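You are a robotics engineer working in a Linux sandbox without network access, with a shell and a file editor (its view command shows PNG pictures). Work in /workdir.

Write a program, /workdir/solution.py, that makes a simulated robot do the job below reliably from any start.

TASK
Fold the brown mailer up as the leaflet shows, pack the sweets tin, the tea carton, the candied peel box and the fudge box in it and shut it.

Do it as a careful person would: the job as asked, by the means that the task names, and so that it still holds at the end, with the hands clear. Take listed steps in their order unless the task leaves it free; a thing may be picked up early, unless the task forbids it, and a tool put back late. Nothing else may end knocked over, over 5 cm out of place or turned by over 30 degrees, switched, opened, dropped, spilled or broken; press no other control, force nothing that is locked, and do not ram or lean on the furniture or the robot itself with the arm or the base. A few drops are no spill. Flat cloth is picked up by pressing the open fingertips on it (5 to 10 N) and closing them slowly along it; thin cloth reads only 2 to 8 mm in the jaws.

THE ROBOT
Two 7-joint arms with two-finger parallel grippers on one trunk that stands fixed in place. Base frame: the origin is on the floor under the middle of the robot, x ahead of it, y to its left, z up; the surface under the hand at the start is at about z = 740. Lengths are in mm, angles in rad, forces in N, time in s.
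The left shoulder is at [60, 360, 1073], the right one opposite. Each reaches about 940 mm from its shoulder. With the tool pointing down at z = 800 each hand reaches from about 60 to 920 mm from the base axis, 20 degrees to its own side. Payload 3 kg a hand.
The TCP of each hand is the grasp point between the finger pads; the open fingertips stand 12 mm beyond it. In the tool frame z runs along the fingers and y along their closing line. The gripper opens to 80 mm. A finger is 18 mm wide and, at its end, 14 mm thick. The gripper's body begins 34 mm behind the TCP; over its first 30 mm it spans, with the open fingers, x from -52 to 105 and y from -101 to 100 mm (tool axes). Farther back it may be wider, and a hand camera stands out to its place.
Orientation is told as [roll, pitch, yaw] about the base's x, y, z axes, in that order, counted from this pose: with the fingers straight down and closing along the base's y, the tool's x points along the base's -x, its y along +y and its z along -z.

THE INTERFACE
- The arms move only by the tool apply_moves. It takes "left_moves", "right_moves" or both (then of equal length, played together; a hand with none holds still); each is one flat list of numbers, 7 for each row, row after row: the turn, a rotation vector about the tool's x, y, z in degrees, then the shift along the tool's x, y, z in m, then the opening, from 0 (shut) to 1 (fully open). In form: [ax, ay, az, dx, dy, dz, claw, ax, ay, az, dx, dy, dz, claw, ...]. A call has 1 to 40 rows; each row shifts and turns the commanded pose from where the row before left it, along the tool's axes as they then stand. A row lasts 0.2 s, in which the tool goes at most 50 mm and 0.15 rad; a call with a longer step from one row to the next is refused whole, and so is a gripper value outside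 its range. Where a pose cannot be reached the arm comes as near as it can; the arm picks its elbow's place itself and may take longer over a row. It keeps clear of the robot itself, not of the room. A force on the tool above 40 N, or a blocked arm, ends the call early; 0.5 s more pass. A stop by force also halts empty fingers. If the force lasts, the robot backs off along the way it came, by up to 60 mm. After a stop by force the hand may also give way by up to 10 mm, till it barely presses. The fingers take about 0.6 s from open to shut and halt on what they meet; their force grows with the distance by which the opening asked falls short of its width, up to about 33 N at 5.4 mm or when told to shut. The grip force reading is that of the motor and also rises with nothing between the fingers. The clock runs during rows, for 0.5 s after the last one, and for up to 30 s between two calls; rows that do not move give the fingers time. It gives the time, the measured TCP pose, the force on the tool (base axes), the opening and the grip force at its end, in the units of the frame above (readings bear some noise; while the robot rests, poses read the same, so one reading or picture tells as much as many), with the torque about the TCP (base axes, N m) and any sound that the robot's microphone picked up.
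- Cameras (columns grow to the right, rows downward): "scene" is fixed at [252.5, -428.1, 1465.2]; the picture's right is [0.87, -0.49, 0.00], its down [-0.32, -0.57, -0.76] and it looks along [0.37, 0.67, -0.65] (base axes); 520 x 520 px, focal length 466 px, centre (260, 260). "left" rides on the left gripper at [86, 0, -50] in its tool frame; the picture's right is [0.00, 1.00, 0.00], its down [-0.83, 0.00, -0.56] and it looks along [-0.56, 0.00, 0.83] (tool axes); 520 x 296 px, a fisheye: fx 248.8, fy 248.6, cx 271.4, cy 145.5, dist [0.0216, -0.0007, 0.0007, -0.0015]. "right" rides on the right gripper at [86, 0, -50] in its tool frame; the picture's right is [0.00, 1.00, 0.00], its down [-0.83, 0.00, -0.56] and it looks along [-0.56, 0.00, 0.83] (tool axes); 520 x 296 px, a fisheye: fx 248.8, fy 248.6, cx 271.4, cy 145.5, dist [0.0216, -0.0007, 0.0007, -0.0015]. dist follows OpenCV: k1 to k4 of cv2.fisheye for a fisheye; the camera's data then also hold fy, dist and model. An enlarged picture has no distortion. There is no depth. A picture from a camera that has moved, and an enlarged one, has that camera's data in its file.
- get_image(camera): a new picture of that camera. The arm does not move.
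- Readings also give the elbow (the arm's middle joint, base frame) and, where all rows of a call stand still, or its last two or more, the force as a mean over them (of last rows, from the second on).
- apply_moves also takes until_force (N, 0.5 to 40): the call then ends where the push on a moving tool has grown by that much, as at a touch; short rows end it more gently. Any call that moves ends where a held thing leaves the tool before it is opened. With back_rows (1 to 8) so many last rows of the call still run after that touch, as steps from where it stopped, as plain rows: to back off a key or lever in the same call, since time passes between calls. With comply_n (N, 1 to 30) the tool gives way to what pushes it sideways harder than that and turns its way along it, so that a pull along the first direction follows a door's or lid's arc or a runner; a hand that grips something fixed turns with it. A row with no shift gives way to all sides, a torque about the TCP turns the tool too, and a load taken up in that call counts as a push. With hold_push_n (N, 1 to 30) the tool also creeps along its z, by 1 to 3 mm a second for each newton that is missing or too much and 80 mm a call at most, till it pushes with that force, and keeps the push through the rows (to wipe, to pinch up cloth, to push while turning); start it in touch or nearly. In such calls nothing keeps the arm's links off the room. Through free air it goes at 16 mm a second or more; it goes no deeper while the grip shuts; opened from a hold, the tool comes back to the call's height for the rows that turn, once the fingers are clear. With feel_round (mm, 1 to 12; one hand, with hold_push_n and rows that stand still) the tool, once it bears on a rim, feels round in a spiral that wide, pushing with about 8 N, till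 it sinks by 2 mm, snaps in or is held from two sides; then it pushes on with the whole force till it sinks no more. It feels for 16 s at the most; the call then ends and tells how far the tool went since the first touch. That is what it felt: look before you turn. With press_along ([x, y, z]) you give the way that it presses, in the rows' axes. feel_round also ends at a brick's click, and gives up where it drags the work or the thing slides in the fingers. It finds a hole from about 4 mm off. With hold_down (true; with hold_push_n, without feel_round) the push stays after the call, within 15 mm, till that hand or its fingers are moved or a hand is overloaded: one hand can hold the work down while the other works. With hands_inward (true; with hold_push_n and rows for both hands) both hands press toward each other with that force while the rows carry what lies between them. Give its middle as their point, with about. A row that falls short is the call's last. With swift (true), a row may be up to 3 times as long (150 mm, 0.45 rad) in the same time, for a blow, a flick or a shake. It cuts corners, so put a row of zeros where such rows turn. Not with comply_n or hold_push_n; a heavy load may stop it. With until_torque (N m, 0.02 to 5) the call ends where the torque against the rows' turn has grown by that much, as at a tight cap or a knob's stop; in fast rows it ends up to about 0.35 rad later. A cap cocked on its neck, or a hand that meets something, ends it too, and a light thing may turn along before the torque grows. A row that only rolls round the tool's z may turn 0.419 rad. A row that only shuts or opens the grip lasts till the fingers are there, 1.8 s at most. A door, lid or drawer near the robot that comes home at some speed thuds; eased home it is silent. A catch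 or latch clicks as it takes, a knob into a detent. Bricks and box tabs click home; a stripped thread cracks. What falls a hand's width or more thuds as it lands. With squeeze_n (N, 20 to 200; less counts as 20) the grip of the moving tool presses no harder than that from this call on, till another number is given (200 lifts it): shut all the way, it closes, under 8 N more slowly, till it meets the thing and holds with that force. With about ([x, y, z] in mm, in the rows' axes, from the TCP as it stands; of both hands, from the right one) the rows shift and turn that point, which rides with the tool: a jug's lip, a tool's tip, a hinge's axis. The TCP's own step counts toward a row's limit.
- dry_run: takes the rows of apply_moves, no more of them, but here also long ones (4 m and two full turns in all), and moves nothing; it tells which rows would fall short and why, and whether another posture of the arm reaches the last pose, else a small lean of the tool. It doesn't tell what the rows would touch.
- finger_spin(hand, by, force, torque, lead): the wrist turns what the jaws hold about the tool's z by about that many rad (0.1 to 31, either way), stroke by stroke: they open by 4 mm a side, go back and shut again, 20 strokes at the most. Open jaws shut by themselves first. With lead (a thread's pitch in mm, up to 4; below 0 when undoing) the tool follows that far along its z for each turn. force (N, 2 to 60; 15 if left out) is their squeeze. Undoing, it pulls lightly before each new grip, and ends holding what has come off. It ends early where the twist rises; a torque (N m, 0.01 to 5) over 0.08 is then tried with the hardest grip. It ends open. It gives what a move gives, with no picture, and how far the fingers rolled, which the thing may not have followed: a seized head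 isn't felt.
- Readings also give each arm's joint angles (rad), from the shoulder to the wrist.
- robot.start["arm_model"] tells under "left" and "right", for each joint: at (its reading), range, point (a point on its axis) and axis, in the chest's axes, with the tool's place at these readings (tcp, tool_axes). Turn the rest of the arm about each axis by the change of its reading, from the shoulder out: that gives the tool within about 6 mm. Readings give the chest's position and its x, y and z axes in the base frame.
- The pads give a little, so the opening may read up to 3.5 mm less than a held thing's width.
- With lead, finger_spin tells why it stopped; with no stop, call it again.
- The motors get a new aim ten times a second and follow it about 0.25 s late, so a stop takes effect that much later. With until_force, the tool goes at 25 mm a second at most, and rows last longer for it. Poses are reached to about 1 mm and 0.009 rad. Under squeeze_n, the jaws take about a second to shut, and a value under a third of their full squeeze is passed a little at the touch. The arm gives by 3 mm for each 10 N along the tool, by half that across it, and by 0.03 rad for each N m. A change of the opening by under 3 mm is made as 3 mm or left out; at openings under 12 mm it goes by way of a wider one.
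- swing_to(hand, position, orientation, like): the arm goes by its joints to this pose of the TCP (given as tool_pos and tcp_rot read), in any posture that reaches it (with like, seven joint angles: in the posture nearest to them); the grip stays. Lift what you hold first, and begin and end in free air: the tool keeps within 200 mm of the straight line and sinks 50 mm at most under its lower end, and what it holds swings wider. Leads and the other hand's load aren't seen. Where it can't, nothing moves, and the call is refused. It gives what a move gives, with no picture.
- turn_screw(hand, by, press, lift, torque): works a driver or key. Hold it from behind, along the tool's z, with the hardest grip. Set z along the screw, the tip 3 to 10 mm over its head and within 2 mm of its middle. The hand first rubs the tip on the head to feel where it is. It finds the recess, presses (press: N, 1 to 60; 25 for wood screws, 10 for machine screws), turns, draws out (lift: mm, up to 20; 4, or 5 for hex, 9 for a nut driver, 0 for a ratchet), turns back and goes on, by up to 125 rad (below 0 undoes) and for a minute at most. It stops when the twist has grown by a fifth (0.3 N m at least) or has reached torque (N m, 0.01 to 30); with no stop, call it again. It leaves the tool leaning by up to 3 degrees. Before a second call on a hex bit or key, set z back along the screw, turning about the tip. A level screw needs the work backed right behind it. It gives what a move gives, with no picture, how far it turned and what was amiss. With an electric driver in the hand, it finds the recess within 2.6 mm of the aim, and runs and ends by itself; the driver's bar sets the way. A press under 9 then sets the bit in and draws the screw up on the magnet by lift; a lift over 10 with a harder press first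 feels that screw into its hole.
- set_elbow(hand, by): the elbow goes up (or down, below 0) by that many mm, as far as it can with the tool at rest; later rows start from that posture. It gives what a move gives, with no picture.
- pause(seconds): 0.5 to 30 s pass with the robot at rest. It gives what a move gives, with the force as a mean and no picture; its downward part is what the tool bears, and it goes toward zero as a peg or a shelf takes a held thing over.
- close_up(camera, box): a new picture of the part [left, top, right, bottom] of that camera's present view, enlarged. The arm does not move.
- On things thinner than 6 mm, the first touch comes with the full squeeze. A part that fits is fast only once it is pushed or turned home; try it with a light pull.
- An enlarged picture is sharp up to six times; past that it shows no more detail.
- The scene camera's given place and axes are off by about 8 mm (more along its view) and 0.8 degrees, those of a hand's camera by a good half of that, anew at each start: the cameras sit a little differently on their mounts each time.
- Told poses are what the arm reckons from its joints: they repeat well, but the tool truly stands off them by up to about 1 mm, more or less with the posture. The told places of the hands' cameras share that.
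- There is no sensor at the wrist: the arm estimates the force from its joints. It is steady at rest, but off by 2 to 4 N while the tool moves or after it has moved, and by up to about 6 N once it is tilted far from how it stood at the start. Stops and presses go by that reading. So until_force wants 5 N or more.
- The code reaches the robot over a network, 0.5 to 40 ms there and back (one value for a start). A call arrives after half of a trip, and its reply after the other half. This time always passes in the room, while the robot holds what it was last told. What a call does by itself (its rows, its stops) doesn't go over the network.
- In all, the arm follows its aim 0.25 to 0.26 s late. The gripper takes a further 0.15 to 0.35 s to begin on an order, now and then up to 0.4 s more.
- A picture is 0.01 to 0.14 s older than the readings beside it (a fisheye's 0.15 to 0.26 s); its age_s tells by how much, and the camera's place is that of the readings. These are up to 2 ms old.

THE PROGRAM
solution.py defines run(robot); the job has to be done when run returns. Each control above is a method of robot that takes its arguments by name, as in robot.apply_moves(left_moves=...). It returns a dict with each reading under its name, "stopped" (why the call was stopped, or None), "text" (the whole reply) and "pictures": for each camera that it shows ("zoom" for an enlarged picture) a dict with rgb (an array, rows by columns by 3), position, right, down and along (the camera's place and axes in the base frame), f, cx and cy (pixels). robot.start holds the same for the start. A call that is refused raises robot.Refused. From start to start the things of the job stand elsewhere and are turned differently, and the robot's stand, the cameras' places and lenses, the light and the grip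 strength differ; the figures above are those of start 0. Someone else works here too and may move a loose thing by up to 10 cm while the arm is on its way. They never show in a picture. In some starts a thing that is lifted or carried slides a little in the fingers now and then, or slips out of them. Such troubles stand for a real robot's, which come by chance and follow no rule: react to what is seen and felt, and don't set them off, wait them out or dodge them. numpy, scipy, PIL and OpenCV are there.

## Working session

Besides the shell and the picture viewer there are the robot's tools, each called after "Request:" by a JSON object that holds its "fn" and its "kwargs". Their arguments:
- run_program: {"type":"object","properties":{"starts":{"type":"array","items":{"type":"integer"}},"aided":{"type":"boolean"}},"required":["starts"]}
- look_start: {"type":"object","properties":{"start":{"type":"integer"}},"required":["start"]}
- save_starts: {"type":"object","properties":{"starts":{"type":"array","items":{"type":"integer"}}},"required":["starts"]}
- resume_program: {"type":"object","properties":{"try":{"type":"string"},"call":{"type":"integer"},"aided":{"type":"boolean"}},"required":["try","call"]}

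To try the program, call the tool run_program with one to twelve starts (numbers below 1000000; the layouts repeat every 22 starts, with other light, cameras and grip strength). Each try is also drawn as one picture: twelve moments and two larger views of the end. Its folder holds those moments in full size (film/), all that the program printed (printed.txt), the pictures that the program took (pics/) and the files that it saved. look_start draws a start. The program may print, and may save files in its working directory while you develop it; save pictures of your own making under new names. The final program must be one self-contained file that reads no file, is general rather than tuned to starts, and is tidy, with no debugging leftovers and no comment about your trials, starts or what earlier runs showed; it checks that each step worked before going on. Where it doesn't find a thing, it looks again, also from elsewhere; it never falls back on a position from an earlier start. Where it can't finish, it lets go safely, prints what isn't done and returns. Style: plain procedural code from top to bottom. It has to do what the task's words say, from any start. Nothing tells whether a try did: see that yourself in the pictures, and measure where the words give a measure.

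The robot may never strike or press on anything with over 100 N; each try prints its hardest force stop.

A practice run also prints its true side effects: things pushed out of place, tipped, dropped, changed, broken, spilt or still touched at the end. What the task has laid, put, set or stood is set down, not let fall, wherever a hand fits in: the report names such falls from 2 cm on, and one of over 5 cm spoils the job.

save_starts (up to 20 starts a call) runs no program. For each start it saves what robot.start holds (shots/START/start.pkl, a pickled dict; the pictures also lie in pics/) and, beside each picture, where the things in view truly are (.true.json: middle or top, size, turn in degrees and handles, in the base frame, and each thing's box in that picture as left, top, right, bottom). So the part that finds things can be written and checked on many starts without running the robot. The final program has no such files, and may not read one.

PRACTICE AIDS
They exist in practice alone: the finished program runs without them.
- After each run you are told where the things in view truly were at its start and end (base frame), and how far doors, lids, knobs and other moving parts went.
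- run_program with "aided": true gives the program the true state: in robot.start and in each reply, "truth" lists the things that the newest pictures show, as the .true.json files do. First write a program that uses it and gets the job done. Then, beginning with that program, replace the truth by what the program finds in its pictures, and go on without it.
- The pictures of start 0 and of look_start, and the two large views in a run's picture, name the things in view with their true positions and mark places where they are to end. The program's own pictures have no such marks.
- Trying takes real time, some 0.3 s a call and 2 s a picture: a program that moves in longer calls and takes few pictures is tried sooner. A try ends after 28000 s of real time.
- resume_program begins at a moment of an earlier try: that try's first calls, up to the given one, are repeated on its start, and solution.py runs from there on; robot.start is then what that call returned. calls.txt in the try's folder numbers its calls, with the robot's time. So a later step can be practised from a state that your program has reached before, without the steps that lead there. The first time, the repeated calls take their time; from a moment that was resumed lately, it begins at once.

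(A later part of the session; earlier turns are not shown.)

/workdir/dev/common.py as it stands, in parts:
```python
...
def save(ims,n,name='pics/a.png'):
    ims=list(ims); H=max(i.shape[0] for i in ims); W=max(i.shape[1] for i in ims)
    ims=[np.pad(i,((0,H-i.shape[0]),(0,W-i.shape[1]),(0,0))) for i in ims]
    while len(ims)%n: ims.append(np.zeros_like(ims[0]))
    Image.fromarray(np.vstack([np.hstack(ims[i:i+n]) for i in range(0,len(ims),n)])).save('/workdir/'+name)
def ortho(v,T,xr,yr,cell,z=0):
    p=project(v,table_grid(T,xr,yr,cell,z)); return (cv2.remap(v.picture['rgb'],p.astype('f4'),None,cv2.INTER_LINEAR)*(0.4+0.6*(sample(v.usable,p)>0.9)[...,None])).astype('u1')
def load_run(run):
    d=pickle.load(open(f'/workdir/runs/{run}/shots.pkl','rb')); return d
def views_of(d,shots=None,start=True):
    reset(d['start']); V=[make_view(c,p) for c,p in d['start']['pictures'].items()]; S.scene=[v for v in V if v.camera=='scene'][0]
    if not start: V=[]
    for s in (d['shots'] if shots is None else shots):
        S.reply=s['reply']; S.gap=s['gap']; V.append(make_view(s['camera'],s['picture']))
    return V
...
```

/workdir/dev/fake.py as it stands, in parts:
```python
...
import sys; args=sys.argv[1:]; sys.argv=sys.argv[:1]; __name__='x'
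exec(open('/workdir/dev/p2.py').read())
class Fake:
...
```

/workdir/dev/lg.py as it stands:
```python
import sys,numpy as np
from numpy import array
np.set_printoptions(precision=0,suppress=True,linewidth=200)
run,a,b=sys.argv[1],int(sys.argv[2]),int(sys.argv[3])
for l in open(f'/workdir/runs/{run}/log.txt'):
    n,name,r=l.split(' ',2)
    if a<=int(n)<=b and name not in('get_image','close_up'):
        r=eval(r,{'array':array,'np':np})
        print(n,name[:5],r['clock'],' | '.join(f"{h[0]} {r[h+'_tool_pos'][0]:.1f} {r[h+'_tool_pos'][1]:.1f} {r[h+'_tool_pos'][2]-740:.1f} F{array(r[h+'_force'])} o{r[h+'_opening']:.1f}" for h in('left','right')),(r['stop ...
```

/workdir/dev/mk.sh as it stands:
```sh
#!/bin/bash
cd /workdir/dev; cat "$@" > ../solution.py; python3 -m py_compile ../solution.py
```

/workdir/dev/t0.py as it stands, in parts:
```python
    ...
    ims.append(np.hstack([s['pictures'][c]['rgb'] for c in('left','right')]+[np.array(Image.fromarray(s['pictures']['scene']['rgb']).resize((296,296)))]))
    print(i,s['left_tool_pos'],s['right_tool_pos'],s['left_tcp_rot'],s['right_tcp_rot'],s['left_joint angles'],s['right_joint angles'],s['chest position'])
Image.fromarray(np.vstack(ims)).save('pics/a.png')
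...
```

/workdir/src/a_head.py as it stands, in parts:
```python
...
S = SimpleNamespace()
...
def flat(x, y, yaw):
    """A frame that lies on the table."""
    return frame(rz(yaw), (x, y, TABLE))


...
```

Request:
{"fn": "run_program", "kwargs": {"starts": [13,16,19], "aided": true}}

```text
start 13: the program ran to its end; ended at 105 s after 69 calls; force stops 0; side effects: linen napkin was pushed out of place; picture: runs/090_start13/film.png
truly, at the start (base frame, mm): brown mailer middle [443.0, 171.0, 741.0], turned -153.0 degrees; sweets tin middle [317.0, 517.0, 750.0], turned -66.0 degrees; brown mailer inside top [445.0, 168.0, 743.0], turned -153.0 degrees; tea carton middle [555.0, 521.0, 750.0], turned 147.0 degrees; candied peel box middle [560.0, 403.0, 749.0], turned 128.0 degrees; fudge box middle [401.0, 422.0, 750.0], turned -80.0 degrees; brown mailer back wall middle [484.0, 90.0, 742.0], turned to 0.3 degrees (shut 90.0, open 0.0); brown mailer lid middle [524.0, 11.0, 743.0], turned to 1.0 degrees (shut 90.0, open 0.0); brown mailer left back ear middle [587.0, 144.0, 742.0], turned to 0.0 degrees (shut 90.0, open 0.0); brown mailer left lid wing middle [618.0, 58.0, 743.0], turned to -0.0 degrees (shut 90.0, open 0.0); brown mailer left outer wall middle [554.0, 228.0, 742.0], turned to 0.3 degrees (shut 90.0, open 0.0); brown mailer tuck flap middle [563.0, -65.0, 745.0], turned to 0.2 degrees (shut 90.0, open 0.0); brown mailer right lid wing middle [430.0, -37.0, 743.0], turned to -0.0 degrees (shut 90.0, open 0.0); brown mailer right back ear middle [380.0, 39.0, 742.0], turned to -0.0 degrees (shut 90.0, open 0.0); brown mailer left wall top middle [585.0, 244.0, 742.0], turned to 0.0 degrees (shut 90.0, open 0.0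); brown mailer right outer wall middle [331.0, 115.0, 742.0], turned to 0.4 degrees (shut 90.0, open 0.0)
truly, at the end (base frame, mm): brown mailer middle [313.0, 187.0, 742.0], turned -91.0 degrees; sweets tin middle [317.0, 517.0, 750.0], turned -66.0 degrees; brown mailer inside top [317.0, 187.0, 743.0], turned -91.0 degrees; tea carton middle [555.0, 521.0, 750.0], turned 147.0 degrees; candied peel box middle [560.0, 403.0, 749.0], turned 128.0 degrees; fudge box middle [340.0, 453.0, 750.0], turned -150.0 degrees; brown mailer right inner wall middle [310.0, -7.0, 742.0], turned to -0.0 degrees (shut 90.0, open 0.0); brown mailer right wall top middle [310.0, 27.0, 742.0], turned to 0.1 degrees (shut 90.0, open 0.0); brown mailer right outer wall middle [311.0, 62.0, 742.0], turned to -0.0 degrees (shut 90.0, open 0.0); holder side middle [367.0, -185.0, 766.0], turned -90.0 degrees; brown mailer right back ear middle [400.0, 70.0, 742.0], turned to -0.0 degrees (shut 90.0, open 0.0); holder side middle [321.0, -185.0, 766.0], turned -90.0 degrees; holder side middle [275.0, -185.0, 766.0], turned -90.0 degrees; brown mailer left inner wall middle [315.0, 381.0, 742.0], turned to -0.0 degrees (shut 90.0, open 0.0); brown mailer right front ear middle [222.0, 72.0, 742.0], turned to 0.0 degrees (shut 90.0, open 0.0); brown mailer left wall top middle [315.0, 347.0, 742.0], turned to 0.1 degrees (shut 90.0, open 0.0)
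truly, parts that move: brown mailer back wall turns from 90 (shut) to 0 (open) degrees: 0.3 at the start, 0.3 to 0.9 on the way, 0.9 at the end; brown mailer lid turns from 90 (shut) to 0 (open) degrees: 1 at the start, 0.2 to 1 on the way, 0.4 at the end; brown mailer left back ear turns from 90 (shut) to 0 (open) degrees: 0 at the start, 0 to 0.3 on the way, 0.3 at the end; brown mailer left lid wing turns from 90 (shut) to 0 (open) degrees: -0 at the start, -0 to -0 on the way, -0 at the end; brown mailer left outer wall turns from 90 (shut) to 0 (open) degrees: 0.3 at the start, 0 to 0.3 on the way, 0 at the end; brown mailer tuck flap turns from 90 (shut) to 0 (open) degrees: 0.2 at the start, -1.1 to 0.2 on the way, -1 at the end; brown mailer right lid wing turns from 90 (shut) to 0 (open) degrees: -0 at the start, -0 to -0 on the way, -0 at the end; brown mailer right back ear turns from 90 (shut) to 0 (open) degrees: -0 at the start, -0.1 to -0 on the way, -0 at the end
[11] survey (441.8,171.3,-153.1)   | off 0.9,-0.8,-0.1 {'swe': (317, 515, 114), 'tea': (554, 519, 147), 'can': (558, 401, 127), 'fud': (401, 420, 99)}
[27] q0.72 [ 450.  155. -150.]   | off 1.1,-1.1,0.5
uncovered 27
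[48] q0.72 [ 391.  194. -126.]   | off 1.0,-1.1,0.4
[69] q0.66 [312. 187. -91.]   | off 0.4,-1.0,0.2
real 262 cpu 12 clock 105.0

start 16: the program ran to its end; ended at 88 s after 65 calls; force stops 0; side effects: none; picture: runs/090_start16/film.png
truly, at the start (base frame, mm): brown mailer middle [589.0, -349.0, 741.0], turned -165.0 degrees; sweets tin middle [840.0, -138.0, 750.0], turned -135.0 degrees; brown mailer inside top [590.0, -353.0, 743.0], turned -165.0 degrees; tea carton middle [869.0, -42.0, 750.0], turned 133.0 degrees; candied peel box middle [749.0, -11.0, 749.0], turned -108.0 degrees; fudge box middle [843.0, -251.0, 750.0], turned 144.0 degrees; brown mailer right outer wall middle [468.0, -381.0, 741.0], turned to -0.0 degrees (shut 90.0, open 0.0); brown mailer back wall middle [612.0, -437.0, 741.0], turned to -0.0 degrees (shut 90.0, open 0.0); brown mailer right back ear middle [499.0, -465.0, 741.0], turned to 0.0 degrees (shut 90.0, open 0.0); brown mailer right wall top middle [434.0, -390.0, 741.0], turned to 0.0 degrees (shut 90.0, open 0.0); brown mailer front wall middle [566.0, -262.0, 741.0], turned to 0.0 degrees (shut 90.0, open 0.0); brown mailer right front ear middle [454.0, -293.0, 741.0], turned to -0.0 degrees (shut 90.0, open 0.0); brown mailer right inner wall middle [401.0, -399.0, 741.0], turned to 0.0 degrees (shut 90.0, open 0.0); brown mailer lid middle [634.0, -523.0, 741.0], turned to -0.0 degrees (shut 90.0, open 0.0); brown mailer right lid wing middle [533.0, -550.0, 741.0], turned to 0.0 degrees (shut 90.0, open 0.0); brown mailer left outer wall middle [710.0, -318.0, 741.0], turned to -0.0 degrees (shut 90.0, open 0.0)
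truly, at the end (base frame, mm): brown mailer middle [523.0, -268.0, 742.0], turned -135.0 degrees; sweets tin middle [840.0, -138.0, 750.0], turned -135.0 degrees; brown mailer inside top [526.0, -271.0, 743.0], turned -135.0 degrees; tea carton middle [869.0, -42.0, 750.0], turned 133.0 degrees; candied peel box middle [749.0, -11.0, 749.0], turned -108.0 degrees; fudge box middle [843.0, -251.0, 750.0], turned 144.0 degrees; holder side middle [341.0, -532.0, 766.0], turned -135.0 degrees; brown mailer left inner wall middle [661.0, -130.0, 742.0], turned to 0.0 degrees (shut 90.0, open 0.0); holder side middle [308.0, -499.0, 766.0], turned -135.0 degrees; brown mailer left wall top middle [636.0, -155.0, 742.0], turned to 0.1 degrees (shut 90.0, open 0.0); brown mailer right inner wall middle [386.0, -405.0, 742.0], turned to -0.0 degrees (shut 90.0, open 0.0); brown mailer right wall top middle [410.0, -381.0, 742.0], turned to 0.1 degrees (shut 90.0, open 0.0); brown mailer left outer wall middle [612.0, -179.0, 742.0], turned to 0.0 degrees (shut 90.0, open 0.0); holder side middle [276.0, -467.0, 766.0], turned -135.0 degrees; brown mailer right back ear middle [504.0, -413.0, 742.0], turned to 0.0 degrees (shut 90.0, open 0.0); brown mailer right outer wall middle [435.0, -356.0, 742.0], turned to -0.0 degrees (shut 90.0, open 0.0)
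truly, parts that move: brown mailer right outer wall turns from 90 (shut) to 0 (open) degrees: -0 at the start, -0 to 0.4 on the way, -0 at the end; brown mailer back wall turns from 90 (shut) to 0 (open) degrees: -0 at the start, -0 to 0.4 on the way, 0.4 at the end; brown mailer right back ear turns from 90 (shut) to 0 (open) degrees: 0 at the start, 0 to 0 on the way, 0 at the end; brown mailer right wall top turns from 90 (shut) to 0 (open) degrees: 0 at the start, -0.1 to 0.1 on the way, 0.1 at the end; brown mailer front wall turns from 90 (shut) to 0 (open) degrees: 0 at the start, 0 to 0 on the way, 0 at the end; brown mailer right front ear turns from 90 (shut) to 0 (open) degrees: -0 at the start, -0 to -0 on the way, -0 at the end; brown mailer right inner wall turns from 90 (shut) to 0 (open) degrees: 0 at the start, -0.2 to 0 on the way, -0 at the end; brown mailer lid turns from 90 (shut) to 0 (open) degrees: -0 at the start, -0 to 0.1 on the way, 0 at the end
[11] survey (589.8,-348.0,-165.1)   | off -1.0,-0.8,-0.1 {'swe': (841, -138, 43), 'tea': (869, -41, -46), 'can': (749, -10, 72), 'fud': (824, -252, 58)}
[27] q0.74 [ 592. -351. -164.]   | off -1.2,-0.6,0.1
[43] q0.73 [ 590. -357. -163.]   | off -1.3,-0.5,0.0
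uncovered 43
While going to look: the left hand has no clear way to its next place.
[65] q0.71 [ 524. -267. -135.]   | off -1.5,0.2,0.4
real 221 cpu 8 clock 88.0

start 19: the program ran to its end; ended at 87 s after 64 calls; force stops 0; side effects: none; picture: runs/090_start19/film.png
truly, at the start (base frame, mm): brown mailer middle [514.0, 139.0, 741.0], turned -127.0 degrees; sweets tin middle [491.0, 375.0, 750.0], turned 162.0 degrees; brown mailer inside top [517.0, 136.0, 743.0], turned -127.0 degrees; tea carton middle [506.0, 478.0, 750.0], turned -90.0 degrees; candied peel box middle [650.0, 467.0, 749.0], turned -75.0 degrees; fudge box middle [769.0, 449.0, 750.0], turned 81.0 degrees; brown mailer right outer wall middle [439.0, 39.0, 742.0], turned to 0.0 degrees (shut 90.0, open 0.0); brown mailer right back ear middle [515.0, -8.0, 742.0], turned to -0.0 degrees (shut 90.0, open 0.0); brown mailer right wall top middle [418.0, 11.0, 742.0], turned to 0.0 degrees (shut 90.0, open 0.0); brown mailer back wall middle [586.0, 84.0, 742.0], turned to 0.1 degrees (shut 90.0, open 0.0); brown mailer right inner wall middle [397.0, -16.0, 742.0], turned to -0.0 degrees (shut 90.0, open 0.0); brown mailer right front ear middle [373.0, 100.0, 742.0], turned to 0.0 degrees (shut 90.0, open 0.0); brown mailer front wall middle [442.0, 193.0, 741.0], turned to 0.0 degrees (shut 90.0, open 0.0); brown mailer right lid wing middle [594.0, -54.0, 742.0], turned to -0.0 degrees (shut 90.0, open 0.0); brown mailer lid middle [657.0, 31.0, 742.0], turned to 0.2 degrees (shut 90.0, open 0.0); brown mailer left outer wall middle [590.0, 238.0, 742.0], turned to 0.0 degrees (shut 90.0, open 0.0)
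truly, at the end (base frame, mm): brown mailer middle [457.0, 127.0, 742.0], turned -100.0 degrees; sweets tin middle [439.0, 398.0, 750.0], turned 127.0 degrees; brown mailer inside top [461.0, 126.0, 743.0], turned -100.0 degrees; tea carton middle [506.0, 478.0, 750.0], turned -90.0 degrees; candied peel box middle [650.0, 467.0, 749.0], turned -75.0 degrees; fudge box middle [769.0, 449.0, 750.0], turned 81.0 degrees; holder side middle [471.0, -185.0, 766.0], turned -90.0 degrees; holder side middle [425.0, -185.0, 766.0], turned -90.0 degrees; holder side middle [517.0, -185.0, 766.0], turned -90.0 degrees; brown mailer right inner wall middle [425.0, -65.0, 742.0], turned to -0.0 degrees (shut 90.0, open 0.0); brown mailer left inner wall middle [490.0, 318.0, 742.0], turned to 0.0 degrees (shut 90.0, open 0.0); brown mailer right wall top middle [431.0, -31.0, 742.0], turned to 0.1 degrees (shut 90.0, open 0.0); brown mailer left wall top middle [484.0, 284.0, 742.0], turned to 0.0 degrees (shut 90.0, open 0.0); brown mailer right outer wall middle [436.0, 3.0, 742.0], turned to -0.0 degrees (shut 90.0, open 0.0); brown mailer left outer wall middle [478.0, 250.0, 742.0], turned to -0.0 degrees (shut 90.0, open 0.0); brown mailer right back ear middle [526.0, -3.0, 742.0], turned to 0.0 degrees (shut 90.0, open 0.0)
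truly, parts that move: brown mailer right outer wall turns from 90 (shut) to 0 (open) degrees: 0 at the start, 0 to 0 on the way, -0 at the end; brown mailer right back ear turns from 90 (shut) to 0 (open) degrees: -0 at the start, -0 to -0 on the way, 0 at the end; brown mailer right wall top turns from 90 (shut) to 0 (open) degrees: 0 at the start, 0 to 0.1 on the way, 0.1 at the end; brown mailer back wall turns from 90 (shut) to 0 (open) degrees: 0.1 at the start, -0 to 0.1 on the way, 0 at the end; brown mailer right inner wall turns from 90 (shut) to 0 (open) degrees: -0 at the start, -0 to -0 on the way, -0 at the end; brown mailer right front ear turns from 90 (shut) to 0 (open) degrees: 0 at the start, 0 to 0 on the way, 0 at the end; brown mailer front wall turns from 90 (shut) to 0 (open) degrees: 0 at the start, 0 to 0 on the way, 0 at the end; brown mailer right lid wing turns from 90 (shut) to 0 (open) degrees: -0 at the start, -0 to -0 on the way, 0 at the end
[11] survey (512.8,139.1,-127.2)   | off 0.6,-1.0,-0.2 {'swe': (490, 374, 162), 'tea': (506, 478, 90), 'can': (649, 466, 106), 'fud': (769, 448, 80)}
[27] q0.73 [ 513.  139. -127.]   | off 0.4,-1.1,-0.3
[43] q0.77 [ 513.  139. -127.]   | off 0.4,-1.2,-0.3
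uncovered 43
[64] q0.75 [ 456.  127. -100.]   | off 0.2,-1.2,0.3
real 195 cpu 9 clock 87.1
```

```bash
cd /workdir; cat > dev/v1.py <<'E'
import sys; args=sys.argv[1:]; sys.argv=sys.argv[:1]; __name__='x'
exec(open('/workdir/dev/p2.py').read())
ims=[]
for run in args:
    d=load_run(run); V=views_of(d); sh=[None]*3+d['shots']
    fin=d['shots'][-1]; S.mounts=fin['mounts']
    m0=d['shots'][5]['mailer']; T=flat(m0['x'],m0['y'],m0['yaw'])
    pick=[i for i,s in enumerate(sh) if s and s['camera']=='right' and s['reply']['right_tool_pos'][2]>930][1:5]
    for i in pick:
        im=ortho(V[i],T,(-150,450),(50,600),1.5,5).copy(); cv2.putText(im,f"{run[-2:]} {sh[i]['n']}",(5,20),0,0.7,(255,0,0),2)
        for k in range(0,400,33): cv2.line(im,(k,0),(k,400),(255,255,255),1) if k%99==0 else 0; cv2.line(im,(0,k),(400,k),(255,255,255),1) if k%99==0 else 0
        ims.append(im)
    while len(ims)%4: ims.append(ims[0]*0)
save(ims,4)
E
python3 dev/v1.py 090_start13 090_start16 090_start19; python3 dev/lg.py 090_start13 12 22 | cut -c1-130
```

```text
12 swing 18.3 l 426.0 306.3 242.0 F[-1.  2.  1.] o80.0 | r 540.2 -139.4 97.2 F[-0. -1. -0.] o80.0  
13 apply 19.6 l 426.0 306.3 242.0 F[-1.  2.  1.] o80.0 | r 540.2 -139.3 97.3 F[ 0. -1. -0.] o60.0  
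14 pause 20.6 l 426.0 306.3 242.0 F[-1.  2.  1.] o80.0 | r 540.2 -139.3 97.3 F[ 0. -1. -0.] o60.0  
17 apply 22.0 l 425.8 306.2 242.1 F[0. 1. 0.] o80.0 | r 540.6 -139.1 22.7 F[-1. -0.  0.] o60.0  
18 apply 23.3 l 425.9 306.4 242.1 F[0. 0. 0.] o80.0 | r 540.8 -138.7 13.9 F[-1. -1.  4.] o59.8  
19 apply 25.1 l 426.0 306.3 242.0 F[0. 0. 0.] o80.0 | r 561.8 -181.3 13.7 F[-0. -0.  3.] o60.0  
20 apply 26.2 l 426.2 306.3 241.9 F[1. 0. 0.] o80.0 | r 561.3 -181.7 96.9 F[ 1. -0. -1.] o60.0  
21 swing 29.8 l 425.9 306.3 242.0 F[ 0.  0. -1.] o80.0 | r 389.7 -73.8 231.9 F[ 0. -1. -2.] o60.0  
22 apply 31.0 l 426.0 306.4 242.0 F[ 0.  0. -1.] o80.0 | r 389.8 -73.8 232.0 F[ 0. -1. -2.] o80.0  
```

View /workdir/pics/a.png

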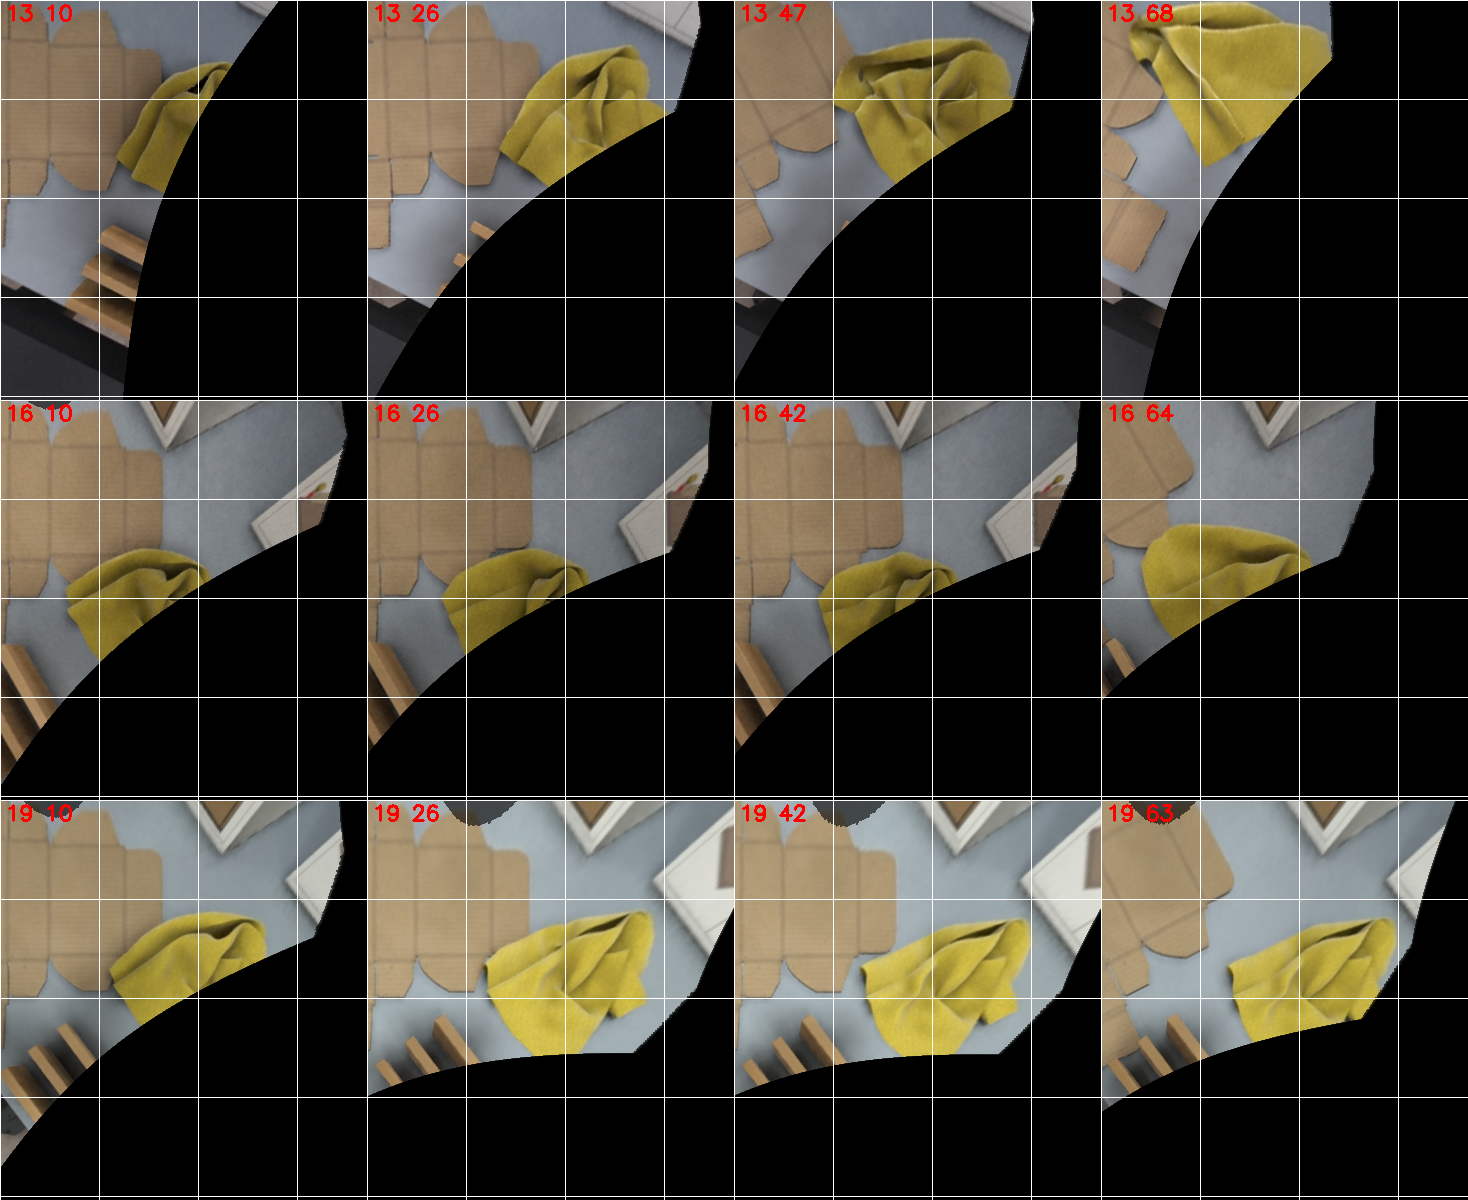

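```bash
cd /workdir && ls && ls src dev && wc -l src/*.py && cat mk.sh
```

```text
__pycache__
dev
mk.sh
pics
runs
shots
solution.py
src
start0
dev:
aid.py
arm.py
col.py
common.py
e1.py
e10.py
e11.py
e12.py
e13.py
e14.py
e15.py
e16.py
e17.py
e18.py
e2.py
e3.py
e4.py
e5.py
e6.py
e7.py
e8.py
e9.py
ed.py
f1.py
f10.py
f11.py
f12.py
f2.py
f3.py
f4.py
f5.py
f6.py
f7.py
f8.py
f9.py
fake.py
g1.py
g2.py
g3.py
g4.py
geo.py
items.py
jl.py
k1.py
k2.py
kin.py
lay.py
lg.py
lib0.py
m1.py
m2.py
m3.py
mk.sh
ops.py
ops2.py
ops3.py
ops4.py
p1.py
p2.py
p3.py
p4.py
p5.py
p6.py
p7.py
q1.py
rect.py
res.py
s1.py
s2.py
s3.py
s_unc.py
t0.py
tail0.py
top.py
top2.py
v1.py
v10.py
v11.py
v2.py
v3.py
v4.py
v5.py
v6.py
v7.py
v8.py
v9.py
wall.py

src:
a_head.py
b_arms.py
c_see.py
d_room.py
e_strokes.py
f_plan.py
g_look.py
h_pack.py
y_main.py
  249 src/a_head.py
  278 src/b_arms.py
  242 src/c_see.py
  150 src/d_room.py
  419 src/e_strokes.py
  269 src/f_plan.py
   82 src/g_look.py
  239 src/h_pack.py
   45 src/y_main.py
 1973 total
#!/bin/bash
cd /workdir; cat src/[a-y]_*.py > solution.py; for f in "$@"; do cat dev/$f.py >> solution.py; done; python3 -m py_compile solution.py
```

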